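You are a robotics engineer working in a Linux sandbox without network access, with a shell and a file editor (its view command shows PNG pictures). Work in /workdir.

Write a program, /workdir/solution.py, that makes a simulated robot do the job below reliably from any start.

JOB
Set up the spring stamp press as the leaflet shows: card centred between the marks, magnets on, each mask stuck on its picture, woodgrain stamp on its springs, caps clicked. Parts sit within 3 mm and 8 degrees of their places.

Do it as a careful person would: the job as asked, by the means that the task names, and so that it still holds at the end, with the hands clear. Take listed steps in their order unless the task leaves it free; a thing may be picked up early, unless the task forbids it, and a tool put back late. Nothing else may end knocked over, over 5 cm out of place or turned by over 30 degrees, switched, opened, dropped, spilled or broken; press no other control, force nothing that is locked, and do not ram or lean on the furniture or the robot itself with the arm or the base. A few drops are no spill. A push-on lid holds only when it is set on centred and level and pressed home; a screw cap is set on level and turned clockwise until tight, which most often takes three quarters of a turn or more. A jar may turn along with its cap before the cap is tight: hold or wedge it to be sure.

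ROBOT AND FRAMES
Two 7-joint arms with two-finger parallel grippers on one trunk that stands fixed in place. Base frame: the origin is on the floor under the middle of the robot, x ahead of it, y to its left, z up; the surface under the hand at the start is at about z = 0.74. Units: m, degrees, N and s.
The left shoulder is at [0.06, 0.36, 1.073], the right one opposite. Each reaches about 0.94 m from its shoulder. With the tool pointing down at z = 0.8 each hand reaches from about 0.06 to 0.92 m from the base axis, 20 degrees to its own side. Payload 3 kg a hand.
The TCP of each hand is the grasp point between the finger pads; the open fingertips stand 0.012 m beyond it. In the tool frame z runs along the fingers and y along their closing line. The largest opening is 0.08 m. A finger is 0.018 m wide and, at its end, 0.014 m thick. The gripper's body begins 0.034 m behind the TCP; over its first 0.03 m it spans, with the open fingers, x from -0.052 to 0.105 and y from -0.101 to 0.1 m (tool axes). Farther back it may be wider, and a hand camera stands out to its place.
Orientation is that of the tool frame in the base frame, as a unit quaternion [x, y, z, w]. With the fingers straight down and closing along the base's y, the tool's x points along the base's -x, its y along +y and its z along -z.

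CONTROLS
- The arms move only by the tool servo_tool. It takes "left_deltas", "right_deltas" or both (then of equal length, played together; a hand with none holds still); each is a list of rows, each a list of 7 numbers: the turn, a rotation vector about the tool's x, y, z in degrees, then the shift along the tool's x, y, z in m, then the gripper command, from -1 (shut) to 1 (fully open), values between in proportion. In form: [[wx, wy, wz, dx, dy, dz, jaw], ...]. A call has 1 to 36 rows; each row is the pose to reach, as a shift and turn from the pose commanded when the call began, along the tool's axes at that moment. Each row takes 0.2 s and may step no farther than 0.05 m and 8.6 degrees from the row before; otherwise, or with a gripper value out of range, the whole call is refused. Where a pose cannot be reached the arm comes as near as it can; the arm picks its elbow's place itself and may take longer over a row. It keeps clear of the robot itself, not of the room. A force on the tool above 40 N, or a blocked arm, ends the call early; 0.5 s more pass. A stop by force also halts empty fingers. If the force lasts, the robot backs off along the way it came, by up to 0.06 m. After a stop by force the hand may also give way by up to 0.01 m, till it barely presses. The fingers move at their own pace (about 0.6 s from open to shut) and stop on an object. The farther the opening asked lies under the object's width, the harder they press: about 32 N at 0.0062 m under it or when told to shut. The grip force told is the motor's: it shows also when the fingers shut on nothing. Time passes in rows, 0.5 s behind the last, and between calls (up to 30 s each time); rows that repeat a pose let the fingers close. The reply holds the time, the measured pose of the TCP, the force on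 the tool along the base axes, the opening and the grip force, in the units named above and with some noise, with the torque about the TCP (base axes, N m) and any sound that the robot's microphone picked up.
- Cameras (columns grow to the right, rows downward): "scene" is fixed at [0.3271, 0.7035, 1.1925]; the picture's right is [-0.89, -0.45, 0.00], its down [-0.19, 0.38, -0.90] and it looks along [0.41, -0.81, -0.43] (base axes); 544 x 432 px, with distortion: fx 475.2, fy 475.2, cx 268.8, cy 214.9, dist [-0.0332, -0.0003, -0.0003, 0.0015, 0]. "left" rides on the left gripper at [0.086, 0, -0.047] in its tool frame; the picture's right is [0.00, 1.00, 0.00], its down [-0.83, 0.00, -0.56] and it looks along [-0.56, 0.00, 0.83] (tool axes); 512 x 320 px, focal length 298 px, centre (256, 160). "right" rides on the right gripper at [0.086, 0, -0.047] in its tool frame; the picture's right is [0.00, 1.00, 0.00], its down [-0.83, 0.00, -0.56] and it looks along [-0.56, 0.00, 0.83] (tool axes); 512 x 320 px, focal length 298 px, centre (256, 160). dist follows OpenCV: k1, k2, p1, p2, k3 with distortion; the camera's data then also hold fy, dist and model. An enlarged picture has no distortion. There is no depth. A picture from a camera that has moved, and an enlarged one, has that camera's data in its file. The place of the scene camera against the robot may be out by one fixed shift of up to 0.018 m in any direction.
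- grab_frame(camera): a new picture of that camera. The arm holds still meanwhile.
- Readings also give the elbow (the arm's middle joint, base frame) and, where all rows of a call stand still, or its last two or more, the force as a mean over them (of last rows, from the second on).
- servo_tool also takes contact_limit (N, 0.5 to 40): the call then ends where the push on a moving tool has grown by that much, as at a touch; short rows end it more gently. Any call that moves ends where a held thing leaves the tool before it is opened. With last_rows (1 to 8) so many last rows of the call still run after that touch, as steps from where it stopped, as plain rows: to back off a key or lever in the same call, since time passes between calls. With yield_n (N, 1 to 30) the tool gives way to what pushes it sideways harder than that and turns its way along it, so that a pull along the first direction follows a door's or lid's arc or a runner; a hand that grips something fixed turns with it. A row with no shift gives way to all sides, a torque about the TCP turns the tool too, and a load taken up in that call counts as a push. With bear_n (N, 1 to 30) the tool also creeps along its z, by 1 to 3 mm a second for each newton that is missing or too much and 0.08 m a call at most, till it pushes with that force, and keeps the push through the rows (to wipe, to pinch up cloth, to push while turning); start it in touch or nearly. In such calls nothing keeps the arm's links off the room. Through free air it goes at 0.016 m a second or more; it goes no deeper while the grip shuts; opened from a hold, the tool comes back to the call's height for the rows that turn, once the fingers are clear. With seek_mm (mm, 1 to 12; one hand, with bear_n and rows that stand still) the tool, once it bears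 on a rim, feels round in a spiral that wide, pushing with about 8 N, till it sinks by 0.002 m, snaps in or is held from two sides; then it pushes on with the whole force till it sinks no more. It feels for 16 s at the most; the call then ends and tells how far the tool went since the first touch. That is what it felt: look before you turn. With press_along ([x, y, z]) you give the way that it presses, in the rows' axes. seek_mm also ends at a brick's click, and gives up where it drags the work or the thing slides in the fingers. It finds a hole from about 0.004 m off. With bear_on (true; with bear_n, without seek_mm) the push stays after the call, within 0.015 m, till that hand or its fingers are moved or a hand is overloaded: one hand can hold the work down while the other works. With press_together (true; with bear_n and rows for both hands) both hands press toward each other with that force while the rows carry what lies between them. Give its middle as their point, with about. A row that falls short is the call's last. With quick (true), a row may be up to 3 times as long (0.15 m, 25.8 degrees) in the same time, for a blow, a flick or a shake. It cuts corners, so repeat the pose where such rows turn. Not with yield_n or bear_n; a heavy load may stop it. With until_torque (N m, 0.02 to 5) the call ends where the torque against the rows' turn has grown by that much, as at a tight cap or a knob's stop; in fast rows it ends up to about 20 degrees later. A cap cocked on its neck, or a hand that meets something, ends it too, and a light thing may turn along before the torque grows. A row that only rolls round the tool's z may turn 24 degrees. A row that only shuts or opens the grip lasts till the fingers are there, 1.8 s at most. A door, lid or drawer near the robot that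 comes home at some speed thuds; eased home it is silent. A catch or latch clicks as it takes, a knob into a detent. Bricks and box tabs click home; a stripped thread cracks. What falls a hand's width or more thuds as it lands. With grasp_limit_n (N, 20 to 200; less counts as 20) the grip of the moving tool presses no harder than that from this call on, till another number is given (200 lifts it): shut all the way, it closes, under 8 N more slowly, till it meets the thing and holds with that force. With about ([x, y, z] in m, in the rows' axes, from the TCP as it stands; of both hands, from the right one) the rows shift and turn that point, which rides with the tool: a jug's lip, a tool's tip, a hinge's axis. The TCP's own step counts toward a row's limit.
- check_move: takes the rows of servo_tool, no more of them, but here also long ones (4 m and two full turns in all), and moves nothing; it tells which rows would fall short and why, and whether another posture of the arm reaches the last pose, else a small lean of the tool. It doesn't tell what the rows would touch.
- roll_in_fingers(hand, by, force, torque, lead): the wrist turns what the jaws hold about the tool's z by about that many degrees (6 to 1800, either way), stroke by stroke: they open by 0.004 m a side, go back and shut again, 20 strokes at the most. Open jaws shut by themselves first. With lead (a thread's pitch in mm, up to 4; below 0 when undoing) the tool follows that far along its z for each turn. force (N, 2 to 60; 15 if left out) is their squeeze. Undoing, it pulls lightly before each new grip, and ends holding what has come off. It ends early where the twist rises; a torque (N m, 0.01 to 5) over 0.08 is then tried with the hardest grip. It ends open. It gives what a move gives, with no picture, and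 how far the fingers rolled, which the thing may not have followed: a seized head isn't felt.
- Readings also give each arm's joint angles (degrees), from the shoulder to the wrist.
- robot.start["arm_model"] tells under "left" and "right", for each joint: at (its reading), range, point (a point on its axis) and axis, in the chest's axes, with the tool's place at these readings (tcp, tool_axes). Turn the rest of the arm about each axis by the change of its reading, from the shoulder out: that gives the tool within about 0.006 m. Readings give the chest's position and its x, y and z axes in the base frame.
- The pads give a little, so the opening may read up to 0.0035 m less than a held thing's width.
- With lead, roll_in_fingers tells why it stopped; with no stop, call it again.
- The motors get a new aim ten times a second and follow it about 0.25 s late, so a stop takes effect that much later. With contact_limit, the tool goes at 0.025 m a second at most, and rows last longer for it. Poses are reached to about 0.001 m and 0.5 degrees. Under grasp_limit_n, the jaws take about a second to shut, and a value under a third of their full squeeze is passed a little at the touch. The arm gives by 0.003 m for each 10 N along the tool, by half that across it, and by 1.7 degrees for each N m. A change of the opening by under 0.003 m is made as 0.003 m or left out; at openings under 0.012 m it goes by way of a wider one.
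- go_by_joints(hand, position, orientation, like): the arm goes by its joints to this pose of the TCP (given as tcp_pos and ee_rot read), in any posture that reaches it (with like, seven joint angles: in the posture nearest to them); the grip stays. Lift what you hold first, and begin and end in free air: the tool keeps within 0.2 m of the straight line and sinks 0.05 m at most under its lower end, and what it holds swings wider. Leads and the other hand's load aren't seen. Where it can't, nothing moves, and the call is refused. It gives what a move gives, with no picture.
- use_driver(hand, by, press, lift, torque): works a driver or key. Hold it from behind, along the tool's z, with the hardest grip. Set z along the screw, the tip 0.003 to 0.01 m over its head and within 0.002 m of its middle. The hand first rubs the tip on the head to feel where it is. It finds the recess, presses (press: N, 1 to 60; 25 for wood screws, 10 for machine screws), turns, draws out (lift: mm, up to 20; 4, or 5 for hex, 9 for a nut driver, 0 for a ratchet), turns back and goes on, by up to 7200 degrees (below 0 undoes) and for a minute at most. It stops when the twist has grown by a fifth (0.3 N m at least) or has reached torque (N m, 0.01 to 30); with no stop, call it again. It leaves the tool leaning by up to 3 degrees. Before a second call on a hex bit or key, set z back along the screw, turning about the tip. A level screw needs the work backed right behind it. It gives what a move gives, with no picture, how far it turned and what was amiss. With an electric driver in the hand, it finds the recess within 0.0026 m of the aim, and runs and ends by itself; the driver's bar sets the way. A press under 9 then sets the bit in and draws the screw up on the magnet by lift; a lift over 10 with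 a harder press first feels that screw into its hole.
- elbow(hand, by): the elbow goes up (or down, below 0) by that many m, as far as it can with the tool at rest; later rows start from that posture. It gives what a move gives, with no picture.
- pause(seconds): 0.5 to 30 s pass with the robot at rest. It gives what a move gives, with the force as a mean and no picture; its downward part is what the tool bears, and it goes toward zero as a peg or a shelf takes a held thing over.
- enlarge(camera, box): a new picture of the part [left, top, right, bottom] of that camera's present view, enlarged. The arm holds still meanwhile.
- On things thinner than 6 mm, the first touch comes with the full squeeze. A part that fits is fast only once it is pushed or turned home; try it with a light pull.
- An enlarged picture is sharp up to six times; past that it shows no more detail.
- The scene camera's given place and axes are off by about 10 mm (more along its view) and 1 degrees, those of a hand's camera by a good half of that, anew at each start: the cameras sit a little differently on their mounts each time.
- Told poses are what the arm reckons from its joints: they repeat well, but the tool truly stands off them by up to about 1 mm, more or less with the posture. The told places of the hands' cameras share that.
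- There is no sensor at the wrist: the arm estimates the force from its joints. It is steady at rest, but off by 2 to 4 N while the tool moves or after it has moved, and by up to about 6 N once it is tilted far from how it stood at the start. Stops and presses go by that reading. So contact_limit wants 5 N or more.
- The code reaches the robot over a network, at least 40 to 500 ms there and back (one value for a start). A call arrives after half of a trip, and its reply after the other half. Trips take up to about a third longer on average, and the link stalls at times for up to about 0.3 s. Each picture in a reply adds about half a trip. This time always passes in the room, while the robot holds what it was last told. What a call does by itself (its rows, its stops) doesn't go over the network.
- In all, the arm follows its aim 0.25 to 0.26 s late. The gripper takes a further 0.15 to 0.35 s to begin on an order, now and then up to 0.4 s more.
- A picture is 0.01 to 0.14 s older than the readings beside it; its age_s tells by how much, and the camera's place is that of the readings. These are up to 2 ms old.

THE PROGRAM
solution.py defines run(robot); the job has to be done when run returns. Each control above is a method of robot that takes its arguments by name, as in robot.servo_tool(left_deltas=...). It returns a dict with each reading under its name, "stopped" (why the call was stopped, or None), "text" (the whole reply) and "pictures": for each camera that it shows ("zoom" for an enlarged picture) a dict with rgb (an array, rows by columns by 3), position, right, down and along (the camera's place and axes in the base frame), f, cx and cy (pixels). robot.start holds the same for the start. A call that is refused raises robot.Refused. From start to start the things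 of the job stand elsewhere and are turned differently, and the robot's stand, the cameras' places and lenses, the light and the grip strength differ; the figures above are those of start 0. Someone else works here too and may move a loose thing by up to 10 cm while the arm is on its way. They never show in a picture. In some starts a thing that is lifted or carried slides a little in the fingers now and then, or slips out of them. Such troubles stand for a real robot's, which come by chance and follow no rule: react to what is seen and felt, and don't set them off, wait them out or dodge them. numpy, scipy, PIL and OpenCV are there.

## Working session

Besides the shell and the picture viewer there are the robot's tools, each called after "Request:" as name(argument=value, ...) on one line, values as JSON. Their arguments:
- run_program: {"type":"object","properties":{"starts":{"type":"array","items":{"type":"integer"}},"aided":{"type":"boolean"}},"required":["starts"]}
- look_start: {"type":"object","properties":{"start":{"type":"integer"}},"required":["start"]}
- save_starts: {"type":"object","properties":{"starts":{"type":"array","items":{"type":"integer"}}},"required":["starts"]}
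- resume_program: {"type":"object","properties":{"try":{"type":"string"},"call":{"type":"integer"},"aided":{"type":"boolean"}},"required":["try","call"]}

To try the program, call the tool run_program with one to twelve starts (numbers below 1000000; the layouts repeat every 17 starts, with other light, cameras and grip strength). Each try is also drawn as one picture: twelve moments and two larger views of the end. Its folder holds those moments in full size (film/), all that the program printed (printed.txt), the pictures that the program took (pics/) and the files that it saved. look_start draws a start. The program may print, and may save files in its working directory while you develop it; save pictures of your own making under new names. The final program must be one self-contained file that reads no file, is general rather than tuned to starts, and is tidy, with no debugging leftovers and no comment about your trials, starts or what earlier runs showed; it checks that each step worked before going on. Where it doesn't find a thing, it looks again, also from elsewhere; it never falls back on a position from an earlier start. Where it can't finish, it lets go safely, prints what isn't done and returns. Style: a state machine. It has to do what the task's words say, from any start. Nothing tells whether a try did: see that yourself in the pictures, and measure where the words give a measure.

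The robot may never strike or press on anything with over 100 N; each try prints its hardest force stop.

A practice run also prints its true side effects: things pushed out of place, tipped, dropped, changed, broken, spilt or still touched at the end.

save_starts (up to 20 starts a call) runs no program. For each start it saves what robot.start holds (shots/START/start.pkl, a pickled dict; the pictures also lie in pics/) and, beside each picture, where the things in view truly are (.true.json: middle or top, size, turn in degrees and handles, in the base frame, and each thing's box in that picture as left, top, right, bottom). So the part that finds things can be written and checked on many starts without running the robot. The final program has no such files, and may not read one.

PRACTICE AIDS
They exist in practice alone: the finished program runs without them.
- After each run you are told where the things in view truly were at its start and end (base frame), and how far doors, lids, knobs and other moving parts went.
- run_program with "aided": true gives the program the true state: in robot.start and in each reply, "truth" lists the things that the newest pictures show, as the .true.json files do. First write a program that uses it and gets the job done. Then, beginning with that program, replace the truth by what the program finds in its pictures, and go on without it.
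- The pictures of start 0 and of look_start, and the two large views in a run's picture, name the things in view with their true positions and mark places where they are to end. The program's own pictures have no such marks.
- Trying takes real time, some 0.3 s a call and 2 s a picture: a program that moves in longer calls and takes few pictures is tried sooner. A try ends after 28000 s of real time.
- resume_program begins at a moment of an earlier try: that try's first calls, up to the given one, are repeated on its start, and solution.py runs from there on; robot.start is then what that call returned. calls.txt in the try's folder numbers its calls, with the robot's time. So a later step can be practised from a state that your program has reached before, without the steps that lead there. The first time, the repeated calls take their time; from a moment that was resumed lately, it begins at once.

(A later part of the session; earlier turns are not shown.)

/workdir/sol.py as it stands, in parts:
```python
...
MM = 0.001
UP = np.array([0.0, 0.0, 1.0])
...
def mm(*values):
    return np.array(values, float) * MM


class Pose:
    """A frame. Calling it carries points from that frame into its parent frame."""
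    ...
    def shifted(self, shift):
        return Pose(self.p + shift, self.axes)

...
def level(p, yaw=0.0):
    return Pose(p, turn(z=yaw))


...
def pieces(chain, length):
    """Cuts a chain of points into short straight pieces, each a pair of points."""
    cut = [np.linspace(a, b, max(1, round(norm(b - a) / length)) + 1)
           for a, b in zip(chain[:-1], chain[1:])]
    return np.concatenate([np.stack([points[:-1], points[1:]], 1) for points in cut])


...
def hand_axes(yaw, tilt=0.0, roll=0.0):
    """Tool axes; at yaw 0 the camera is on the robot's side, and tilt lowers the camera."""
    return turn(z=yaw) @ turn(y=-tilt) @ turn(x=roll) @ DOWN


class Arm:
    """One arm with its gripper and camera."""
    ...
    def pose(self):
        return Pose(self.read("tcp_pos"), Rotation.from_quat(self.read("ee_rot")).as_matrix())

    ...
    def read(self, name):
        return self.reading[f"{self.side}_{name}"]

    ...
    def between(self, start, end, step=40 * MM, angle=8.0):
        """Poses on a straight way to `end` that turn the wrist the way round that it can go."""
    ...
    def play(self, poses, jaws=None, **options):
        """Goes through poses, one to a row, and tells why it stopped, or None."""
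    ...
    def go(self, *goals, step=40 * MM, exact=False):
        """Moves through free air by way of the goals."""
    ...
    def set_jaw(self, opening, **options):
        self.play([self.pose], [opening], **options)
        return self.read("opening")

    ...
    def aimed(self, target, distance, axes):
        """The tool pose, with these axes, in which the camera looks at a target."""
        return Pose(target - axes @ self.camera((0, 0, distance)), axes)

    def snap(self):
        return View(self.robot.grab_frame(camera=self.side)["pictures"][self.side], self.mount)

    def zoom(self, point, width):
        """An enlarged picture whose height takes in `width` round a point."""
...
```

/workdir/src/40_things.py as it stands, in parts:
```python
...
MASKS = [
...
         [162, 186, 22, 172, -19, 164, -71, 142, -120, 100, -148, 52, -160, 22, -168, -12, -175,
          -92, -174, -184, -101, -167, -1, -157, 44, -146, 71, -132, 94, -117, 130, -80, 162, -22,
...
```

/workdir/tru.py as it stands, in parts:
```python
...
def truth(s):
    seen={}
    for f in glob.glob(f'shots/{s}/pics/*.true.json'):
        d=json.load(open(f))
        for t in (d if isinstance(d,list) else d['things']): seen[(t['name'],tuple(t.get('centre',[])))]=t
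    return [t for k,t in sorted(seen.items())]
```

```bash
cd /workdir; cat src/40_things.py src/50_calibration.py src/60_arm.py
```

```text
# ---------------------------------------------------------------- the things of the kit

RULER = box((-82.6, -70.4), (-82, 82), (-4, 4.2))
CORNER_MARKS = [mm((55 * x, 57 * y, 0), (55 * x, 71 * y, 0), (41 * x, 71 * y, 0))
                for x in (-1, 1) for y in (-1, 1)]
CROSS_LINES = [mm((0, -80, 0), (0, 80, 0)), mm((-68, 0, 0), (68, 0, 0))]


def bare_press_model(view, pose):
    marks = np.concatenate([pieces(mark, 3.5 * MM) for mark in CORNER_MARKS])
    marks = marks[norm(abs(marks.mean(1)) - mm(55, 71, 0), axis=1) > 3 * MM]
    cross = np.concatenate([pieces(line, 14 * MM) for line in CROSS_LINES])
    return [(marks, "white", "line", 0.04), (cross, "white", "line", 0.015),
            (silhouette(view, pose, RULER, 12 * MM), "gold")]


def find_bare_press(view, near, half, yaws):
    step, size = 2 * MM, 120 * MM
    filters = {"yellow": contrast(drawn([RULER[[0, 2, 6, 4]]], size, step), 3),
               "lines": contrast(drawn(CORNER_MARKS + CROSS_LINES, size, step, False), 4)}
    pose = scan(view, near, half, step, filters, yaws)[0]
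    pose, _ = fit([view], bare_press_model, pose, "xyzZ", (8, 5))
    pose, share = fit([view], bare_press_model, pose, "xyzXYZ", (3, 2))
    return pose if share > 0.7 else None


def hidden(view, pose, outline, solid, margin):
    """Which pieces of an outline a view shows within the outline of a solid."""
    hull = cv2.convexHull(view.pixels(pose(solid)).astype(np.float32))
    least = -margin * view.scale(pose.p)
    return np.array([max(cv2.pointPolygonTest(hull, tuple(end), True) for end in ends) > least
                     for ends in view.pixels(pose(outline))])


class Round:
    """A small round part that stands upright; its origin is the middle of its foot."""

    def __init__(self, name, feature, profile, contrast_needed):
        self.name, self.feature, self.least = name, feature, contrast_needed
        self.solid = lathe(*profile)
        self.radius, self.height = self.solid[:, 0].max(), self.solid[:, 2].max()

    def model(self, view, pose):
        return [(silhouette(view, pose, self.solid, 4 * MM), self.feature, "edge", self.least)]

    def guesses(self, view, near, half):
        step = MM
        grid = square(half, step)
        plans = [cv2.GaussianBlur(view.plan(self.feature, near, grid + UP * z), (0, 0), 1.5)
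                 for z in np.linspace(self.solid[:, 2].min(), self.height, 3)]
        disc = drawn([self.solid[:24]], self.radius + 8 * MM, step)
        score = cv2.filter2D(np.min(plans, 0), -1, contrast(disc, 5))
        score *= view.inside(view.pixels(near(grid)), 8)
        return [level(near(point)) for point in peaks(score, grid, 21, 8)]

    def settle(self, views, guess):
        pose, _ = fit(views, self.model, guess, "xy", (5, 3))
        return fit(views, self.model, pose, "xyz", (2, 1.5))


class Mask:
    """A blue sheet with an upright tab at its origin; its shape is in tenths of a millimetre."""

    TAB = box((-6, 6), (-0.8, 0.8), (0, 16.4))

    def __init__(self, name, place, vein, outline):
        self.name, self.place = name, mm(*place, 0)
        self.vein, self.outline = (np.c_[np.reshape(points, (-1, 2)), np.zeros(len(points) // 2)]
                                   * 0.1 * MM for points in (vein, outline + outline[:2]))
        self.area = cv2.contourArea(self.outline[:, :2].astype(np.float32))

    def model(self, view, pose):
        rim, vein = pieces(self.outline, 2 * MM), pieces(self.vein, 2 * MM)
        rim, vein = (part[~hidden(view, pose, part, self.TAB, 0.5 * MM)] for part in (rim, vein))
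        return [(rim, "blue", "edge", 0.03), (vein, "dark", "line", 0.04),
                (silhouette(view, pose, self.TAB, 3 * MM), "colour", "change", 0.03)]

    @staticmethod
    def patches(view, near, half):
        """The places and areas of all light blue patches of about a mask's size."""
        step = MM
        grid = square(half, step)
        plan = cv2.GaussianBlur(view.plan("blue", near, grid), (0, 0), 1)
        plan = cv2.morphologyEx(plan, cv2.MORPH_TOPHAT, np.ones((41, 41), np.uint8))
        _, _, stats, middles = cv2.connectedComponentsWithStats(
            (plan > 0.5 * np.sort(plan, None)[-60]).astype(np.uint8))
        return [(level(near(grid[round(row), round(column)])), area * step ** 2)
                for (column, row), (_, _, width, height, area) in zip(middles, stats)
                if area > 70 and max(width, height) < 110]

    def guesses(self, view, near, half):
        patches = self.patches(view, near, half)
        patches.sort(key=lambda patch: abs(np.log(patch[1] / (self.area + 50 * MM ** 2))))
        return [pose for pose, _ in patches]

    def settle(self, views, guess):
        step = 0.5 * MM
        kernel = contrast(drawn([self.outline], 30 * MM, step), 5)
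        tries = []
        for pose in scan(views[0], guess, 38 * MM, step, {"blue": kernel}, range(0, 360, 6)):
            if len(tries) < 4 and all(abs(wrap(pose.yaw - other.yaw)) > 15 for other in tries):
                tries.append(pose)
        tries += [tries[0] * level((0, 0, 0), 180)]
        results = [fit(views, self.model, fit(views, self.model, pose, "xyzZ", (2.5, 1.5))[0],
                       "xyzZ", (0.8,), 0.3) for pose in tries]
        return max(results, key=lambda result: result[1])


class Card:
    """The card; its origin is the middle of its printed face."""

    name = "card"
    CORNERS = mm((54, 70, 0), (-54, 70, 0), (-54, -70, 0), (54, -70, 0), (54, 70, 0))

    def model(self, view, pose):
        rim = pieces(self.CORNERS, 7 * MM)
        rim = rim[norm(abs(rim.mean(1)) - mm(54, 70, 0), axis=1) > 17 * MM]
        return [(rim, "white", "edge", 0.08)]

    def guesses(self, view, near, half):
        step = 3 * MM
        kernel = contrast(drawn([self.CORNERS], 105 * MM, step), 4)
        return scan(view, near, half, step, {"paper": kernel}, range(0, 180, 4))[:1]

    def settle(self, views, guess):
        pose, _ = fit(views, self.model, guess, "xyzZ", (10, 5))
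        pose, share = fit(views, self.model, pose, "xyzZ", (2, 1.5))
        ink = np.concatenate([pieces(mask.outline + mask.place, MM)[:, 0] for mask in MASKS])
        ways = [pose, pose * level((0, 0, 0), 180)]
        darkness = [views[0].plan("dark", way, ink[:, None]).mean() for way in ways]
        return ways[np.argmax(darkness)], share


CARD = Card()
MAGNET = Round("magnet", "red", [(6.5, 4), (6.5, 18.8), (5.5, 20)], 0.12)
SPRING = Round("spring", "paper", [(6.8, 0.5), (6.8, 31.5)], 0.04)
CAP = Round("cap", "ochre", [(9, 0), (9, 16.8), (8, 18)], 0.08)
MASKS = [
    Mask("beech mask", (29, -14), [150, 174, 40, 60, -78, -74],
         [162, 186, 22, 172, -19, 164, -71, 142, -120, 100, -148, 52, -160, 22, -168, -12, -175,
          -92, -174, -184, -101, -167, -1, -157, 44, -146, 71, -132, 94, -117, 130, -80, 162, -22,
          170, -2, 176, 34, 176, 92]),
    Mask("birch mask", (-29, 4), [-155, -65, -85, -43, -35, 0],
         [-100, 156, -134, 110, -154, 70, -162, 32, -164, -66, -146, -86, -56, -152, -14, -168, 28,
          -166, -10, -126, 50, -122, 84, -106, 76, -88, 46, -64, 102, -58, 128, -44, 94, -20, 86,
          -8, 122, 2, 140, 18, 124, 40, 146, 54, 140, 74, 166, 90, 138, 104, 104, 98, 92, 120, 68,
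          114, 60, 162, 40, 134, 18, 120, 6, 170, -38, 120, -68, 72, -80, 126]),
    Mask("maple mask", (17, 40), [-48, -143, -23, -70, 43, 60, 100, 157],
         [122, 198, 82, 186, 52, 168, 12, 172, -8, 150, -28, 94, -34, 96, -42, 130, -54, 140, -72,
          144, -104, 176, -142, 122, -168, 114, -168, 82, -152, 32, -158, 28, -214, 40, -234, 36,
          -200, -34, -202, -58, -180, -82, -164, -92, -178, -110, -172, -118, -122, -136, -46,
          -144, -8, -186, 10, -196, 24, -194, 36, -182, 62, -196, 86, -200, 112, -186, 138, -182,
          158, -168, 168, -154, 136, -120, 166, -114, 204, -94, 202, -74, 234, -22, 182, 8, 124,
          10, 150, 26, 170, 52, 174, 80, 162, 92, 132, 108, 138, 140, 126, 166]),
    Mask("small acorn mask", (-38, -53), [-45, 27, -20, 37, 5, 41, 30, 37, 48, 28],
         [10, 94, 0, 83, -25, 72, -48, 54, -55, 44, -56, 24, -42, -30, -26, -68, -4, -89, 16, -95,
          24, -92, 39, -79, 48, -61, 56, -14, 56, 10, 52, 41, 44, 60]),
    Mask("large acorn mask", (-5, -40), [-58, 58, -35, 65, 5, 53, 45, 13, 74, -56],
         [92, 106, 74, 111, 60, 101, 48, 98, 6, 98, -22, 93, -42, 86, -60, 71, -66, 54, -90, 29,
          -112, -16, -114, -47, -112, -68, -96, -92, -70, -105, -42, -111, 5, -105, 50, -87, 92,
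          -55, 110, -36, 116, -16, 112, 22, 92, 68]),
]
# ---------------------------------------------------------------- calibration and survey

def calibrated(sightings):
    """A camera's mount and the press's pose, from (view, pose found in it) pairs."""
    traces = [Trace(view, pose, 2 * MM, *part)
              for view, pose in sightings for part in bare_press_model(view, pose)]
    first = level(sightings[0][1].p, sightings[0][1].yaw)

    def unpack(v):
        return Pose().nudged(v[:6]), first.nudged([*v[6:9], 0, 0, v[9]])

    def residuals(v):
        mount, press = unpack(v)
        for view, _ in sightings:
            view.pose = view.told * mount
        return np.r_[misses(traces, press), v[:3] / 15, v[3:6] / 0.6]

    rough = least_squares(residuals, np.zeros(10), loss="soft_l1").x
    result = least_squares(residuals, rough, loss="cauchy", f_scale=0.5)
    return *unpack(result.x), np.median(abs(result.fun))


def standing_points(views, table):
    """Points of whatever stands well above the table, by stereo from shifted views."""
    first = views[0]
    pixels = np.dstack(np.meshgrid(*map(np.arange, first.size))).astype(float)
    heights = first.pose.p[2] - 1 / np.linspace(1 / (first.pose.p[2] - table),
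                                                1 / (first.pose.p[2] - table - 0.17), 64)
    textures = []
    for view in views:
        image = np.log(cv2.GaussianBlur(view.rgb, (0, 0), 0.8) + 0.08)
        textures.append(image - cv2.GaussianBlur(image, (0, 0), 4))
    costs = []
    for z in heights:
        points = first.at_height(pixels, z)
        apart = [abs(sample(texture, view.pixels(points)) - textures[0]).sum(2)
                 for view, texture in zip(views[1:], textures[1:])]
        costs.append(cv2.blur(sum(apart), (7, 7)))
    costs = np.array(costs)
    best = costs.argmin(0)
    rivals = np.where(abs(np.arange(len(heights))[:, None, None] - best) > 4, costs, np.inf)
    sure = (costs.min(0) + 0.01 < 0.65 * rivals.min(0)) & (heights[best] > table + 30 * MM)
    labels = np.where(sure, best, -50).astype(np.int16)
    cv2.filterSpeckles(labels, -50, 60, 1)
    chosen = (labels >= 0) & (first.rays(pixels)[..., 2] < 0)
    points = first.at_height(pixels[chosen], heights[best[chosen], None])
    return np.unique(np.round(points / (6 * MM)), axis=0) * 6 * MM
# ---------------------------------------------------------------- the arms

DOWN = turn(y=180)
OPEN = 80 * MM
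FINGERTIP = 12.5 * MM
LONGEST_STRETCH = 0.711     # from shoulder to wrist, a little short of a straight arm
SPIN = (-103.0, 193.0)      # the wrist's roll, toward the robot's middle, short of its stops


def hand_axes(yaw, tilt=0.0, roll=0.0):
    """Tool axes; at yaw 0 the camera is on the robot's side, and tilt lowers the camera."""
    return turn(z=yaw) @ turn(y=-tilt) @ turn(x=roll) @ DOWN


class Arm:
    """One arm with its gripper and camera."""

    def __init__(self, robot, side):
        self.robot, self.side = robot, side
        start = robot.start
        self.reading = start
        self.jaw = OPEN
        self.inward = -1 if side == "left" else 1
        self.shoulder = (np.array(start["chest position"])
                         + np.array(start["arm_model"][side]["point"][0]) @ start["chest axes"])
        self.home = Pose(self.shoulder + (0.36, -0.06 * self.inward, -0.04), hand_axes(0))
        self.mount = Pose()
        self.told_camera = self.pose.inverse() * View(start["pictures"][side], Pose()).told

    @property
    def pose(self):
        return Pose(self.read("tcp_pos"), Rotation.from_quat(self.read("ee_rot")).as_matrix())

    @property
    def camera(self):
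        """The camera's pose in the tool frame."""
        return self.told_camera * self.mount

    def read(self, name):
        return self.reading[f"{self.side}_{name}"]

    # -- what it can reach

    def azimuth(self, point):
        return heading(point - self.shoulder)

    def stretch(self, pose):
        flange, along = pose((0, 0, -0.207)), pose.axes[:, 2]
        back = self.shoulder - flange
        across = back - (back @ along) * along
        return norm(back - 0.088 * across / norm(across))

    def split(self, pose):
        """A pose's lean (a rotation vector) and its yaw, counted as the wrist would take it."""
        upright = pose.axes @ DOWN.T
        axis = np.cross(UP, upright[:, 2])
        lean = axis * Pose(axes=upright).tilt / max(norm(axis), 1e-9)
        middle = self.azimuth(pose.p) + self.inward * np.mean(SPIN)
        return lean, middle + wrap(heading((turn(*-lean) @ upright)[:, 0]) - middle)

    def spin(self, pose):
        return self.inward * (self.split(pose)[1] - self.azimuth(pose.p))

    def strain(self, pose):
        """How hard the arm finds a pose: 0 is easy, infinite is beyond it."""
        stretch, spin = self.stretch(pose), self.spin(pose)
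        if stretch > LONGEST_STRETCH or not SPIN[0] <= spin <= SPIN[1]:
            return np.inf
        return 2 * ramp(stretch, 0.685, LONGEST_STRETCH) ** 2 + (spin / 180) ** 2

    def between(self, start, end, step=40 * MM, angle=8.0):
        """Poses on a straight way to `end` that turn the wrist the way round that it can go."""
        (lean0, yaw0), (lean1, yaw1) = self.split(start), self.split(end)
        turning = norm(lean1 - lean0) + abs(yaw1 - yaw0)
        count = int(np.ceil(max(norm(end.p - start.p) / step, turning / angle, 1)))
        return [Pose(start.p + (end.p - start.p) * s,
                     turn(*lean0 + (lean1 - lean0) * s) @ hand_axes(yaw0 + (yaw1 - yaw0) * s))
                for s in np.linspace(0, 1, count + 1)[1:]]

    # -- moving

    def play(self, poses, jaws=None, **options):
        """Goes through poses, one to a row, and tells why it stopped, or None."""
        base = self.pose
        rows = list(zip(poses, jaws or [self.jaw] * len(poses)))
        while rows:
            deltas = []
            while rows and len(deltas) < 36:
                change = base.inverse() * rows[0][0]
                if deltas and norm(turn_of(change.axes)) > 160:
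                    break
                last, self.jaw = rows.pop(0)
                deltas.append([*map(float, turn_of(change.axes)), *map(float, change.p),
                               float(np.clip(2 * self.jaw / OPEN - 1, -1, 1))])
            self.reading = self.robot.servo_tool(**{f"{self.side}_deltas": deltas}, **options)
            if self.reading["stopped"]:
                return self.reading["stopped"]
            base = last
        return None

    def go(self, *goals, step=40 * MM, exact=False):
        """Moves through free air by way of the goals."""
        poses = [self.pose]
        for goal in goals:
            poses += self.between(poses[-1], goal, step)
        stopped = self.play(poses[1:] + poses[-1:])
        if not stopped and exact and norm(self.pose.p - goals[-1].p) > 0.4 * MM:
            stopped = self.play(self.between(self.pose, goals[-1], step))
        if stopped:
            raise Trouble(f"the {self.side} arm was stopped: {stopped}")
        if norm(self.pose.p - goals[-1].p) > 4 * MM:
            raise Trouble(f"the {self.side} arm fell short")

    def set_jaw(self, opening, **options):
        self.play([self.pose], [opening], **options)
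        return self.read("opening")

    # -- looking

    def aimed(self, target, distance, axes):
        """The tool pose, with these axes, in which the camera looks at a target."""
        return Pose(target - axes @ self.camera((0, 0, distance)), axes)

    def snap(self):
        return View(self.robot.grab_frame(camera=self.side)["pictures"][self.side], self.mount)

    def zoom(self, point, width):
        """An enlarged picture whose height takes in `width` round a point."""
        start = self.robot.start["pictures"][self.side]
        view = View(start, self.mount)
        view.pose = self.pose * self.camera
        share = np.clip(width * view.scale(point) / view.size[1], 1 / 6, 1)
        half = view.size * share / 2
        middle = np.clip(view.pixels(point), half, view.size - half)
        frame = [*map(float, middle - half), *map(float, middle + half)]
        return View(self.robot.enlarge(camera=self.side, box=frame)["pictures"]["zoom"], self.mount)
```

```bash
cd /workdir; cat d0.py t5.py x/collect.py build; cat e3.py; cat lib0.py; cat tru.py
```

```text
from sol import *
import sol,pickle,time,json,glob
from PIL import Image
from dev import load
from tru import truth
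np.set_printoptions(precision=4,suppress=True,linewidth=200)
def show(view,model=None,pose=None,k=2,reach=2):
    im=cv2.resize((view.rgb*255).astype(np.uint8),None,fx=k,fy=k,interpolation=cv2.INTER_CUBIC)
    for m,p in ([(model,pose)] if callable(model) else model or []):
        if p is None: continue
        for part in m(view,p):
            t=Trace(view,p,reach*MM,*part)
            for e in view.pixels(p(part[0])):
                e=np.clip((e+.5)*k-.5,-5000,5000); cv2.line(im,tuple(np.round(e[0]*16).astype(int)),tuple(np.round(e[1]*16).astype(int)),(255,0,255),1,cv2.LINE_AA,4)
            for q in t.found: cv2.circle(im,tuple(np.round(((q+.5)*k-.5)*16).astype(int)),16,(0,255,0),-1,cv2.LINE_AA,4)
    return im
def montage(ims,cols,out='v/a.png'):
    ims=[(np.dstack([i]*3) if i.ndim==2 else i) for i in ims]; ims=[(np.clip(i,0,1)*255).astype(np.uint8) if i.dtype!=np.uint8 else i for i in ims]
    h=max(i.shape[0] for i in ims); w=max(i.shape[1] for i in ims); M=np.zeros((h*((len(ims)+cols-1)//cols),w*cols,3),np.uint8)
    for n,i in enumerate(ims): M[h*(n//cols):h*(n//cols)+i.shape[0],w*(n%cols):w*(n%cols)+i.shape[1]]=i
    Image.fromarray(M).save(out)
def fmt(p): return 'None' if p is None else '(%.1f %.1f %.1f | %.1f t%.1f)'%(*(p.p*1e3),p.yaw,p.tilt)
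def data(run):
    D=pickle.load(open(run+'/data.pkl','rb'))
    for h in ('left','right'):
        D[h]={k:Pose(*v) for k,v in D[h].items()}
    return D
def views(D,tag,side=None):
    return [View(e['pic'],D[e['side']]['mount']) for e in D['log'] if e['tag'].startswith(tag) and side in (None,e['side'])]
def runs(): return sorted(set(f[:-9] for f in glob.glob('runs/*/data.pkl')),key=lambda r:int(r.split('start')[1]))
from d0 import *
ims=[]
def err(p,t): return '%5.1f %5.1f z%.1f'%(*((p.p[:2]-t['centre'][:2])*1e3),p.p[2]*1e3)
for r in runs():
  D=data(r); s=r[9:]+' '
  t=D['truth']['stamped card panel'][0]; v=views(D,'card')[0]
  p,sh=CARD.settle([v],CARD.guesses(v,level((.58,.15,.765)),.3)[0]); s+='card %s yaw%.1f sh%.2f'%(err(p,t),wrap(p.yaw-t['yaw']),sh); print(s)
  v=views(D,'masks')[0]; s='   '
  for m in MASKS:
    t=D['truth']['blue '+m.name][0]; G=m.guesses(v,level((.78,.2,.7476)),.2); k=np.argmin([norm(g.p[:2]-t['centre'][:2]) for g in G])
    z=views(D,'mask:blue '+m.name)[0]; t0=time.time(); p,sh=m.settle([z],G[k]); e=wrap(p.yaw-t['yaw'])
    s+='| %d/%d %s y%.0f %.2f '%(k,len(G),err(p,t),e,sh)
    if (sh<.7 or abs(e)>3) and len(ims)<12: ims.append(show(z,m.model,p,1,.8))
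  print(s,'%.1fs'%(time.time()-t0))
montage(ims,3)
import pickle
np.set_printoptions(precision=4,suppress=True,linewidth=200)
def fmt(p): return 'None' if p is None else '(%.1f %.1f %.1f | %.1f t%.1f)'%(*(p.p*1e3),p.yaw,p.tilt)
class Rec:
    def __init__(s,robot): s.r=robot; s.start=robot.start; s.Refused=robot.Refused; s.log=[]; s.tag=''; s.truth={}; s.note(robot.start)
    def note(s,r):
        for name in {t['name'] for t in r.get('truth') or []}:
            new=[t for t in r['truth'] if t['name']==name]
            if len(new)>=len(s.truth.get(name,[])): s.truth[name]=new
    def __getattr__(s,n):
        def f(**k):
            r=getattr(s.r,n)(**k); s.note(r)
            for p in (r.get('pictures') or {}).values(): s.log.append(dict(tag=s.tag,side=k.get('camera'),pic=p,truth=r.get('truth')))
            return r
        return f
def run(robot):
    robot=Rec(robot); arms=[Arm(robot,s) for s in ('left','right')]; out={}
    press=None
    for a in arms:
        a.jaw=0; a.go(a.home)
    T=lambda n:[t for k,v in robot.truth.items() if n in k for t in v]
    def look(a,target,dist,options):
        for yaw,tilt,roll in options:
            p=a.aimed(target,dist,hand_axes(a.azimuth(target)+yaw*a.inward,tilt,roll))
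            if a.strain(p)<np.inf: a.go(p); return True
        print('cannot look',target,options[0])
    for a in arms:
        robot.tag='find'
        target=np.array([.68,0,.756]) if press is None else press.p
        look(a,target,.38,[(0,0,0),(0,10,0)]); v=a.snap(); p=find_bare_press(v,level(target),.3,range(0,360,4)); print(a.side,'first',fmt(p))
        S=[(v,p)]; press=level(p.p,p.yaw); robot.tag='cal'
        for yaw,tilt,roll in ((-70,0,0),(0,0,-25),(0,-20,0),(0,15,0),(0,0,25),(80,0,0)):
            if not look(a,press.p,.25,[(yaw,tilt+k*np.cos(np.radians(yaw)),roll-a.inward*k*np.sin(np.radians(yaw))*-1) for k in (0,5,10,15,20)]): continue
            v=a.snap(); p=find_bare_press(v,press,.15,(-2,0,2)); print('  ',fmt(p),a.read('joint angles'),round(a.spin(a.pose)))
            if p: S.append((v,p))
        a.mount,press,err=calibrated(S); print(a.side,'mount',a.mount.p*1e3,turn_of(a.mount.axes),fmt(press),err)
        out[a.side]=dict(mount=(a.mount.p,a.mount.axes),press=(press.p,press.axes),cam=(a.camera.p,a.camera.axes))
        robot.tag='survey'
        R=hand_axes(0,12); cam=np.array([press.p[0]-.2,press.p[1]-.17*a.inward,press.p[2]+.32])
        for d in ((0,0,0),(0,-.06*a.inward,0),(-.045,0,0)):
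            a.go(Pose(cam+d-R@a.camera.p,R)); a.snap()
        if a.side=='left':
            robot.tag='card'; c=np.array(T('card panel')[0]['centre']); look(a,c,.24,[(0,-10,0),(0,0,0)]); a.snap()
            robot.tag='masks'; M=T('blue '); c=np.mean([t['centre'] for t in M],0); c[2]=.748; look(a,c,.2,[(0,-10,0),(0,0,0),(0,10,0)]); a.snap()
            for t in M: robot.tag='mask:'+t['name']; a.zoom(np.array(t['centre']),.07)
        else:
            robot.tag='parts'; M=T('coil')+T('magnet')+T('post cap'); c=np.mean([t['centre'] for t in M],0); c[2]=.748
            look(a,c,.27,[(0,-10,0),(0,0,0),(0,10,0)]); a.snap()
            for n in ('coil','magnet','post cap'):
                t=T(n)[0]; robot.tag='close:'+n; c=np.array(t['centre'])
                look(a,c,.16,[(0,0,0),(0,10,0),(0,20,0)]); a.zoom(c,.07)
                look(a,c,.16,[(45,0,0),(45,10,0),(45,20,0)]); a.zoom(c,.07)
            robot.tag='bar'; t=T('stamp bar')[0]; c=np.array(t['centre']); print(t)
            look(a,c,.27,[(0,-10,0),(0,0,0),(0,10,0)]); a.snap(); a.zoom(c,.08)
            look(a,c,.22,[(70,0,0),(70,10,0),(50,20,0)]); a.snap(); a.zoom(c,.08)
        a.go(a.home)
    out['log']=robot.log; out['truth']=robot.truth
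    pickle.dump(out,open('data.pkl','wb'))
#!/bin/sh
cd /workdir; python3 - "$@" <<'P'
import glob,sys
t='\n\n'.join(open(f).read().rstrip('\n')+'\n' for f in sorted(glob.glob('src/*.py')))
open('sol.py','w').write(t)
for f in sys.argv[1:]: t+='\n\n'+open(f).read()
open('solution.py','w').write(t); compile(t,'solution.py','exec')
P
Z=np.array([0,0,1.])
def axes(yaw):
    a=np.radians(yaw); return np.array([np.cos(a),np.sin(a),0]),np.array([-np.sin(a),np.cos(a),0])
def pitch(X,Y,th):
    t=np.radians(th); z=Y*np.cos(t)-Z*np.sin(t); x=-X
    return Ro.from_matrix(np.c_[x,np.cross(z,x),z])
def run(robot):
    b=Bot(robot); h='left'
    def rep(t,r=None):
        r=r or b.r
        print(t,r['clock'],r[h+'_tcp_pos'],'F',r[h+'_ft_force'],'op',r[h+'_opening'],r[h+'_grip_force'],r['stopped'] or '',r[h+'_joint angles'],[(k,r[k]) for k in r if k not in robot.start and 'mean' not in k and 'allow' not in k])
    def film(pt,k=2):
        b.zoom('right',pt,k); print('   ',[(t['name'],t['centre'],t['yaw'],t['tilt']) for t in b.truth if 'card' in t['name']])
    C=np.array([.5221,.1684,.7643]); X,Y=axes(-94.4)
    b.look_from('right',[0.5,0.13,0.79],.36,ori(90,35)); b.shot('right')
    E=C+X*.04-Y*.07; th=57; d=.012
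    def tcp(edge,R,w): return edge-R.apply([0,-w/2,.0125-d])
    R=pitch(X,Y,th); print(R.apply([0,1,0]))
    P=tcp(E,R,d*np.tan(np.radians(th)))
    b.go(h,P+[0,0,.15],R); b.grip(h,.03); b.go(h,P-R.apply([0,0,.035]),R); rep('pre')
    b.go(h,P,R,step=.008); rep('at'); film(E,4)
    b.grip(h,0); rep('shut'); film(E,4)
    piv=E+Y*.117
    for be0,be1 in ((0,10),(10,20),(20,30)):
        w=[]
        for be in np.linspace(be0,be1,6)[1:]:
            t=57-27*be/30; R=pitch(X,Y,t); e=piv+.117*(-Y*np.cos(np.radians(be))+Z*np.sin(np.radians(be)))
            w.append((tcp(e,R,d*np.tan(np.radians(t-be))),R))
        b.path(h,w); rep('arc'); film(E+Y*.05+Z*.02,2)
    p,R=w[-1]; b.go(h,p+Z*.06,R,step=.015); rep('up'); film(E+Y*.05+Z*.06,2)
    C=np.array([.5653,-.0642,.756]); X,Y=axes(-84.5); foot=C+X*.04+Y*.07
    R=pitch(X,Y,45); P=foot-R.apply([0,0,.14+.0125-d])
    b.look_from('right',[0.55,-0.08,0.79],.36,ori(90,35)); b.shot('right')
    b.go(h,P+Z*.08,R,step=.02); b.go(h,P-Z*.001,R,step=.01); rep('foot'); film(C+Z*.04,1.5)
    b.grip(h,.03); rep('open'); film(C+Z*.04,1.5)
    b0=45-np.degrees(.015/.14)
    for be0,be1 in ((b0,20),(20,6.5)):
        w=[]
        for be in np.linspace(be0,be1,9)[1:]:
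            t=np.interp(be,[6.5,b0],[63,45]); R=pitch(X,Y,t); e=foot+.14*(-Y*np.cos(np.radians(be))+Z*np.sin(np.radians(be)))
            w.append((tcp(e,R,.03),R))
        b.path(h,w); rep('down'); film(C+Z*.02-Y*.03,2)
    p,R=w[-1]; b.path(h,[(p-Y*.012+Z*.002,R)],step=.002); rep('back'); film(C+Z*.02-Y*.03,2)
    b.go(h,p-Y*.012+Z*.1,R); film(C,2)
import numpy as np, pickle, time
from scipy.spatial.transform import Rotation as Ro
np.set_printoptions(precision=4,suppress=True,linewidth=200)
DOWN=Ro.from_quat([0,1,0,0])
CAM_P=np.array([0.086,0,-0.047]); CAM_AL=np.array([-0.5622,0,0.827])
def ori(yaw=0,tilt=0,roll=0):
    # tilt>0: fingers point away from the camera side
    return Ro.from_euler('z',yaw,degrees=True)*Ro.from_euler('y',-tilt,degrees=True)*Ro.from_euler('x',roll,degrees=True)*DOWN
class Bot:
    def __init__(s,robot):
        s.robot=robot; s.r=robot.start; s.jaw={'left':1,'right':1}; s.truth={}; s.note(robot.start); s.n=0
    def note(s,r):
        if 'left_tcp_pos' in r: s.r=r
        if r.get('truth'): s.truth=r['truth']
        return r
    def pose(s,h): return np.array(s.r[h+'_tcp_pos']), Ro.from_quat(s.r[h+'_ee_rot'])
    def path(s,h,wps,step=0.04,ang=7,**kw):
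        p0,R0=s.pose(h); rows=[]; p,R=p0,R0
        for wp in wps:
            p1,R1=np.array(wp[0],float),wp[1]; jaw=wp[2] if len(wp)>2 else s.jaw[h]; s.jaw[h]=jaw
            w=(R.inv()*R1).as_rotvec()
            n=int(max(1,np.ceil(np.linalg.norm(p1-p)/step),np.ceil(np.degrees(np.linalg.norm(w))/ang)))
            for k in range(1,n+1):
                rows.append((p+(p1-p)*k/n,R*Ro.from_rotvec(w*k/n),jaw))
            p,R=p1,R1
        while rows:
            part,rows=rows[:24],rows[24:]
            d=[[float(x) for x in list((R0.inv()*R).as_rotvec(degrees=True))+list(R0.inv().apply(p-p0))+[j]] for p,R,j in part]
            r=s.note(s.robot.servo_tool(**{h+'_deltas':d},**kw))
            if r['stopped']: print('STOP',r['stopped']); return r
            p0,R0=part[-1][:2]
        return r
    def go(s,h,p,R,fix=True,**kw):
        r=s.path(h,[(p,R)],**kw)
        if fix and not r['stopped']:
            e=np.linalg.norm(s.pose(h)[0]-p)
            if e>0.003: print('short',h,e,r['text'][-300:])
            elif e>0.0004: r=s.path(h,[(p,R)])
        return r
    def grip(s,h,w,**kw):
        s.jaw[h]=float(np.clip(w/0.04-1,-1,1))
        return s.note(s.robot.servo_tool(**{h+'_deltas':[[0,0,0,0,0,0,s.jaw[h]]]},**kw))
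    def look_from(s,h,target,dist,R):
        cam=np.array(target)-R.apply(CAM_AL)*dist
        s.go(h,cam-R.apply(CAM_P),R,fix=False); s.note(s.robot.pause(seconds=0.5))
    def shot(s,h,tag=''):
        r=s.note(s.robot.grab_frame(camera=h)); s.n+=1; print('pic',s.n,h,tag); s.last=r['pictures'][h]; return s.last
    def zoom(s,h,pt,k,tag='',c=None):
        c=c or s.last; d=np.array(pt)-c['position']; z=d@c['along']; u=c['cx']+c['f']*(d@c['right'])/z; v=c['cy']+c['f']*(d@c['down'])/z
        H,W=c['rgb'].shape[:2]; w,hh=W/2/k,H/2/k; u=np.clip(u,w,W-w); v=np.clip(v,hh,H-hh)
        r=s.note(s.robot.enlarge(camera=h,box=[float(u-w),float(v-hh),float(u+w),float(v+hh)])); s.n+=1; print('pic',s.n,h,'zoom',tag); return r['pictures']['zoom']
import json,glob
def truth(s):
    seen={}
    for f in glob.glob(f'shots/{s}/pics/*.true.json'):
        d=json.load(open(f))
        for t in (d if isinstance(d,list) else d['things']): seen[(t['name'],tuple(t.get('centre',[])))]=t
    return [t for k,t in sorted(seen.items())]
```

View /workdir/start0/pics/000_scene.png

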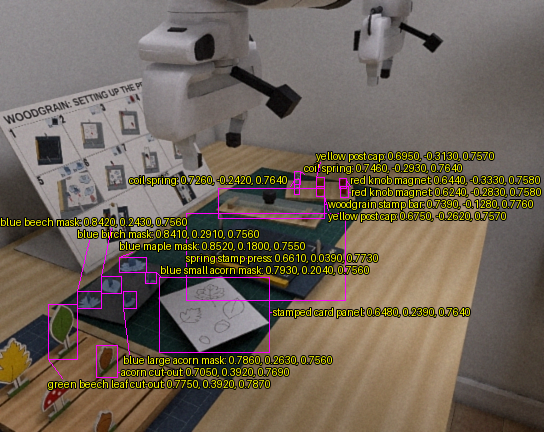

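```bash
cd /workdir; python3 - <<'P'
import re
t=open('src/40_things.py').read()
t=t.replace("CORNERS = mm((54, 70, 0), (-54, 70, 0), (-54, -70, 0), (54, -70, 0), (54, 70, 0))","CORNERS = mm((54, 70, 0), (54, -70, 0), (-54, -70, 0), (-54, 70, 0), (54, 70, 0))")
t=t.replace("rim, vein = pieces(self.outline, 2 * MM), pieces(self.vein, 2 * MM)","rim, vein = pieces(self.outline[::-1], 2 * MM), pieces(self.vein, 2 * MM)")
open('src/40_things.py','w').write(t)
P
./build; python3 -c "
from sol import *
for m in MASKS: print(m.name, cv2.contourArea(m.outline[:,:2].astype(np.float32)*1000,True))
"; time python3 t5.py
```

```text
beech mask 977.8849994161731
birch mask 685.0399937546252
maple mask 1141.639997324944
small acorn mask 151.25999627947803
large acorn mask 373.1999933660033
start0 card  -1.1   0.7 z766.2 yaw0.2 sh1.00
   | 2/6   1.1   0.3 z744.9 y-0 0.94 | 3/6   1.1   1.3 z745.2 y0 0.89 | 0/6  -0.1  -0.2 z746.3 y-0 0.93 | 5/6  28.2 -10.7 z769.1 y11 0.60 | 5/6   1.0   1.1 z744.9 y0 0.89  0.4s
start1 card  -0.8   0.2 z765.7 yaw-0.4 sh1.00
   | 1/10   1.5   0.5 z745.0 y0 0.96 | 2/10   1.3   1.4 z744.7 y0 0.84 | 0/10  -1.6   1.4 z749.0 y0 0.80 | 1/10  -0.0  -0.1 z745.1 y-1 0.65 | 0/10   1.3   0.7 z743.9 y0 0.91  0.4s
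start2 card  -0.2  -0.6 z767.7 yaw-0.2 sh1.00
   | 0/11   1.4  -1.2 z747.1 y0 0.93 | 0/11   1.5  -0.3 z747.4 y0 0.92 | 1/11   0.9  -0.6 z749.2 y0 0.93 | 0/11   1.3  -1.4 z747.1 y1 0.89 | 0/11   0.8  -0.9 z747.4 y0 0.86  0.4s
start4 card  -0.1  -0.2 z766.3 yaw0.3 sh1.00
   | 0/8   1.3  -0.9 z747.0 y0 0.90 | 1/8   1.7  -0.3 z746.3 y0 0.87 | 0/8  -0.5   0.4 z750.8 y0 0.87 | 0/8   1.7  -2.0 z744.7 y1 0.80 | 0/8   0.8  -0.5 z746.3 y-0 0.82  0.4s
start6 card   0.0  -0.5 z765.0 yaw-0.2 sh1.00
   | 1/9   1.2  -0.7 z744.4 y0 0.96 | 3/9   1.3   0.0 z744.1 y0 0.88 | 0/9   0.8  -0.8 z745.5 y-0 0.82 | 4/9   0.7  -2.0 z742.3 y-2 0.86 | 1/9   1.1  -0.2 z744.8 y-0 0.75  0.8s
start7 card  -1.1  -0.1 z766.0 yaw0.2 sh1.00
   | 0/11   0.7  -0.2 z746.2 y1 0.90 | 2/11   1.7   0.1 z745.3 y0 0.91 | 0/11  -0.2   1.1 z748.7 y0 0.84 | 0/11   0.9  -0.9 z743.3 y1 0.75 | 1/11   0.9   0.5 z745.1 y0 0.88  0.4s
start8 card  -0.6   0.5 z767.2 yaw-0.2 sh1.00
   | 0/13   1.0   0.6 z746.5 y0 0.94 | 0/13   0.3   1.0 z747.6 y1 0.86 | 0/13  -1.3   2.0 z751.4 y0 0.85 | 0/13   0.5  -0.1 z746.8 y1 0.76 | 0/13   0.7  -0.2 z746.0 y0 0.82  0.4s
start9 card  -1.0  -0.2 z765.9 yaw0.2 sh1.00
   | 1/11   1.8  -1.7 z744.9 y-1 0.93 | 0/11   1.9  -0.8 z744.5 y-0 0.85 | 0/11   0.1  -1.7 z746.3 y-1 0.83 | 1/11   2.1  -3.3 z741.9 y0 0.89 | 1/11   1.5  -1.4 z744.7 y-0 0.87  0.4s
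start10 card  -0.2   2.0 z766.4 yaw-0.3 sh1.00
   | 1/9   1.6   1.0 z745.1 y-0 0.93 | 0/9   0.9   2.5 z744.9 y0 0.88 | 0/9   0.5   1.3 z746.7 y-0 0.89 | 1/9   0.6   0.9 z743.9 y1 0.78 | 0/9   0.6   1.4 z745.2 y-0 0.86  0.4s
start12 card  -1.1   0.6 z766.5 yaw0.3 sh1.00
   | 0/13   1.4  -0.2 z745.7 y0 0.93 | 0/13   0.3   0.7 z746.3 y0 0.95 | 0/13   0.2   0.0 z747.6 y-0 0.89 | 2/13   1.1   0.1 z744.5 y1 0.78 | 0/13   0.9   0.5 z745.8 y-0 0.82  0.4s
start13 card  -2.2   1.4 z766.6 yaw0.0 sh1.00
   | 1/9  -0.6   1.3 z744.9 y0 0.92 | 2/9  -1.6   1.2 z744.9 y1 0.86 | 0/9  -2.1   1.5 z746.8 y0 0.85 | 0/9  -0.4  -0.3 z742.5 y-1 0.82 | 2/9  -1.3   0.7 z745.6 y1 0.91  0.4s
start14 card  -0.6   0.0 z765.8 yaw0.4 sh1.00
   | 1/10   2.0  -0.3 z745.4 y-0 0.94 | 0/10   1.7   1.3 z745.0 y0 0.91 | 0/10   1.4  -0.3 z746.7 y-0 0.89 | 0/10   2.0  -1.6 z741.7 y1 0.89 | 3/10   1.0   0.3 z744.9 y-1 0.91  0.5s
start15 card  -0.0  -0.4 z765.1 yaw-0.3 sh1.00
   | 1/9   1.7  -0.4 z744.7 y0 0.94 | 1/9   1.8   0.9 z744.4 y0 0.92 | 0/9   0.0   0.0 z746.0 y0 0.77 | 0/9  -0.3  -0.2 z745.6 y-0 0.82 | 1/9   0.8   0.5 z743.8 y1 0.82  0.4s
real	0m34.656s
user	0m34.334s
sys	0m0.387s
```

```bash
cd /workdir; python3 - <<'P'
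from tru import truth
for s in range(17):
    T=truth(s); f=lambda n:' '.join('(%.3f %.3f %.3f y%.0f t%.0f)'%(*t['centre'],t['yaw'],t.get('tilt',0)) for t in T if n in t['name'])
    print(s,'press',f('stamp press'),'bar',f('stamp bar'))
for t in truth(6): print({k:v for k,v in t.items() if k not in('box',)})
P
```

```text
0 press (0.661 0.039 0.773 y-93 t0) bar (0.739 -0.128 0.776 y-84 t0)
1 press (0.607 -0.008 0.773 y-89 t0) bar (0.669 -0.180 0.776 y-101 t0)
2 press (0.705 -0.005 0.773 y-92 t0) bar (0.548 -0.281 0.759 y4 t0)
3 press (0.660 0.022 0.773 y-96 t0) bar (0.697 -0.134 0.776 y-91 t0)
4 press (0.611 -0.074 0.773 y-86 t0) bar (0.548 -0.239 0.776 y-89 t0)
5 press (0.666 0.047 0.773 y-88 t0) bar (0.692 -0.121 0.776 y-82 t0)
6 press (0.566 -0.064 0.773 y-84 t0) bar (0.448 -0.300 0.762 y7 t9)
7 press (0.662 0.020 0.773 y-93 t0) bar (0.688 -0.141 0.776 y-93 t0)
8 press (0.753 0.024 0.773 y-91 t0) bar (0.738 -0.132 0.776 y-83 t0)
9 press (0.716 -0.116 0.773 y-89 t0) bar (0.841 -0.337 0.760 y-19 t3)
10 press (0.665 0.039 0.773 y-89 t0) bar (0.718 -0.165 0.766 y88 t20)
11 press (0.685 -0.055 0.773 y-89 t0) bar (0.707 -0.207 0.776 y-94 t0)
12 press (0.661 0.013 0.773 y-90 t0) bar (0.555 -0.136 0.776 y-86 t0)
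13 press (0.757 0.022 0.773 y-83 t0) bar (0.742 -0.147 0.776 y-91 t0)
14 press (0.636 -0.022 0.773 y-88 t0) bar (0.737 -0.351 0.760 y-1 t1)
15 press (0.661 0.035 0.773 y-85 t0) bar (0.662 -0.149 0.776 y-92 t0)
16 press (0.661 0.043 0.773 y-92 t0) bar (0.622 -0.128 0.776 y-89 t0)
{'name': 'blue beech mask', 'centre': [0.71, 0.14, 0.756], 'size': [0.034, 0.037, 0.017], 'yaw': -87.0, 'tilt': 0, 'foot_top_z': [0.747, 0.764]}
{'name': 'blue birch mask', 'centre': [0.722, 0.187, 0.756], 'size': [0.033, 0.034, 0.017], 'yaw': -72.0, 'tilt': 0, 'foot_top_z': [0.747, 0.764]}
{'name': 'blue large acorn mask', 'centre': [0.661, 0.174, 0.756], 'size': [0.023, 0.022, 0.017], 'yaw': -112.0, 'tilt': 0, 'foot_top_z': [0.747, 0.764]}
{'name': 'blue maple mask', 'centre': [0.706, 0.092, 0.756], 'size': [0.047, 0.04, 0.017], 'yaw': -117.0, 'tilt': 0, 'foot_top_z': [0.747, 0.764]}
{'name': 'blue small acorn mask', 'centre': [0.657, 0.1, 0.755], 'size': [0.012, 0.019, 0.017], 'yaw': 130.0, 'tilt': 0, 'foot_top_z': [0.747, 0.764]}
{'name': 'coil spring', 'centre': [0.617, -0.378, 0.764], 'size': [0.014, 0.014, 0.032], 'yaw': -89.0, 'tilt': 0, 'foot_top_z': [0.748, 0.78]}
{'name': 'coil spring', 'centre': [0.629, -0.338, 0.764], 'size': [0.014, 0.014, 0.032], 'yaw': 71.0, 'tilt': 0, 'foot_top_z': [0.748, 0.78]}
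{'name': 'green beech leaf cut-out', 'centre': [0.675, 0.292, 0.787], 'size': [0.035, 0.003, 0.084], 'yaw': -90.0, 'tilt': 0, 'foot_top_z': [0.745, 0.829]}
{'name': 'red knob magnet', 'centre': [0.506, -0.327, 0.758], 'size': [0.019, 0.019, 0.02], 'yaw': -89.0, 'tilt': 0, 'foot_top_z': [0.748, 0.768]}
{'name': 'red knob magnet', 'centre': [0.507, -0.381, 0.758], 'size': [0.019, 0.019, 0.02], 'yaw': -89.0, 'tilt': 0, 'foot_top_z': [0.748, 0.768]}
{'name': 'spring stamp press', 'centre': [0.566, -0.064, 0.773], 'size': [0.17, 0.236, 0.066], 'yaw': -84.0, 'tilt': 0, 'foot_top_z': [0.74, 0.806]}
{'name': 'stamp rest', 'centre': [0.574, -0.227, 0.75], 'size': [0.068, 0.224, 0.02], 'yaw': -89.0, 'tilt': 0, 'foot_top_z': [0.74, 0.76]}
{'name': 'stamped card panel', 'centre': [0.522, 0.169, 0.764], 'size': [0.108, 0.14, 0.001], 'yaw': -94.0, 'tilt': 0, 'foot_top_z': [0.764, 0.765]}
{'name': 'woodgrain stamp bar', 'centre': [0.448, -0.3, 0.762], 'size': [0.052, 0.228, 0.038], 'yaw': 7.0, 'tilt': 9, 'foot_top_z': [0.74, 0.785]}
{'name': 'yellow post cap', 'centre': [0.561, -0.325, 0.757], 'size': [0.018, 0.018, 0.018], 'yaw': -89.0, 'tilt': 0, 'foot_top_z': [0.748, 0.766]}
{'name': 'yellow post cap', 'centre': [0.578, -0.38, 0.757], 'size': [0.018, 0.018, 0.018], 'yaw': 168.0, 'tilt': 0, 'foot_top_z': [0.748, 0.766]}
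```

```bash
cd /workdir; cat > x/dev.py <<'P'
import pickle
np.set_printoptions(precision=4,suppress=True,linewidth=200)
def fmt(p): return 'None' if p is None else '(%.1f %.1f %.1f | %.1f t%.1f)'%(*(p.p*1e3),p.yaw,p.tilt)
class Rec:
    def __init__(s,robot): s.r=robot; s.start=robot.start; s.Refused=robot.Refused; s.log=[]; s.tag=''; s.truth={}; s.last=[]; s.note(robot.start)
    def note(s,r):
        if r.get('truth'): s.last=r['truth']
        for name in {t['name'] for t in r.get('truth') or []}:
            new=[t for t in r['truth'] if t['name']==name]
            if len(new)>=len(s.truth.get(name,[])): s.truth[name]=new
    def T(s,n): return [t for k,v in s.truth.items() if n in k for t in v]
    def now(s,n): return ' '.join('(%.1f %.1f %.1f y%.1f t%.0f)'%(*np.array(t['centre'])*1e3,t['yaw'],t.get('tilt',0)) for t in s.last if n in t['name'])
    def __getattr__(s,n):
        def f(**k):
            r=getattr(s.r,n)(**k); s.note(r)
            for p in (r.get('pictures') or {}).values(): s.log.append(dict(tag=s.tag,side=k.get('camera'),pic=p,truth=r.get('truth')))
            return r
        return f
def rep(a,t):
    r=a.reading; print(t,r['clock'],np.array(a.read('tcp_pos'))*1e3,'F',a.read('ft_force'),'op',a.read('opening'),a.read('grip_force'),r['stopped'] or '',{k:r[k] for k in r if k not in a.robot.start and 'mean' not in k and 'allow' not in k})
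P
cat > x/e5.py <<'P'
def run(robot):
    robot=Rec(robot); L,R=[Arm(robot,s) for s in ('left','right')]
    R.go(R.aimed(np.array([.65,-.25,.75]),.35,hand_axes(0))); R.snap()
    t=robot.T('stamp press')[0]; P=level([*t['centre'][:2],.756],t['yaw']); print(t)
    L.go(L.aimed(P.p+UP*.03,.36,hand_axes(-90,32)))
    springs=robot.T('coil'); caps=robot.T('post cap'); bar=robot.T('stamp bar')[0]
    ax=hand_axes(0,10)
    for t,y in zip(springs,(100,-100)):
        c=np.array([*t['centre'][:2],.748]); g=Pose(c+UP*.026,ax); post=P(mm(0,y,0))
        R.jaw=.03; R.go(g.shifted(UP*.08),g.shifted(UP*.03)); R.go(g,exact=True); R.set_jaw(0,grasp_limit_n=20); rep(R,'grip')
        R.go(g.shifted(UP*.09),step=.02); rep(R,'up'); robot.tag='inhand:spring'; R.zoom(R.pose.p,.06); print(robot.now('coil'))
        h=Pose([*post[:2],.8055+.026+.005],ax); R.go(h.shifted(UP*.02)); R.go(h,exact=True); robot.tag=''; L.zoom(h.p-UP*.03,.08); print(post,robot.now('coil'))
        R.play(R.between(R.pose,Pose([*post[:2],.75+.026-.004],ax),.005),contact_limit=6); rep(R,'down'); L.zoom(R.pose.p,.08); print(robot.now('coil'))
        R.set_jaw(.03); R.go(R.pose.shifted(UP*.08)); L.zoom(post+UP*.02,.08); print(robot.now('coil'))
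    c=np.array(bar['centre']); ax=hand_axes(bar['yaw']+90,10); g=Pose([*c[:2],.787],ax)
    R.jaw=.06; R.go(g.shifted(UP*.08),g.shifted(UP*.03)); R.go(g,exact=True); R.set_jaw(0,grasp_limit_n=200); rep(R,'grip')
    R.go(g.shifted(UP*.08),step=.02); rep(R,'up'); robot.tag='inhand:bar'; R.snap(); print(robot.now('bar'))
    h=Pose([*P.p[:2],.8055+.027+.008],hand_axes(P.yaw+90,10)); R.go(h.shifted(UP*.02)); R.go(h,exact=True); robot.tag=''; L.zoom(P.p+UP*.04,.17); print(robot.now('bar'))
    R.play(R.between(R.pose,h.shifted(-UP*.045),.005),contact_limit=6); rep(R,'down'); L.zoom(P.p+UP*.04,.17); print(robot.now('bar'))
    R.set_jaw(.06); R.go(R.pose.shifted(UP*.06)); L.zoom(P.p+UP*.04,.17); print(robot.now('bar'),robot.now('press'))
    ax=hand_axes(0,10)
    for t,y in zip(caps,(100,-100)):
        c=np.array([*t['centre'][:2],.748]); g=Pose(c+UP*.017,ax); post=P(mm(0,y,0))
        R.jaw=.034; R.go(g.shifted(UP*.1),g.shifted(UP*.03)); R.go(g,exact=True); R.set_jaw(0); rep(R,'grip')
        R.go(g.shifted(UP*.09),step=.02); rep(R,'up'); robot.tag='inhand:cap'; R.zoom(R.pose.p,.06); print(robot.now('post cap'))
        h=Pose([*post[:2],.8055+.017+.005],ax); R.go(h.shifted(UP*.02)); R.go(h,exact=True); robot.tag=''; L.zoom(h.p-UP*.02,.08); print(post,robot.now('post cap'))
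        for lim in (6,15,15):
            R.play(R.between(R.pose,R.pose.shifted(-UP*.03),.005),contact_limit=lim); rep(R,'down'); L.zoom(R.pose.p-UP*.01,.08); print(robot.now('post cap'))
            if 'click' in R.reading['text']: print(R.reading['text'][-200:]); break
        R.set_jaw(.034); R.go(R.pose.shifted(UP*.06)); L.zoom(post+UP*.04,.08); print(robot.now('post cap'),robot.now('bar'))
    pickle.dump(dict(log=robot.log),open('data.pkl','wb'))
P
./build x/dev.py x/e5.py
```

```text
(no output)
```

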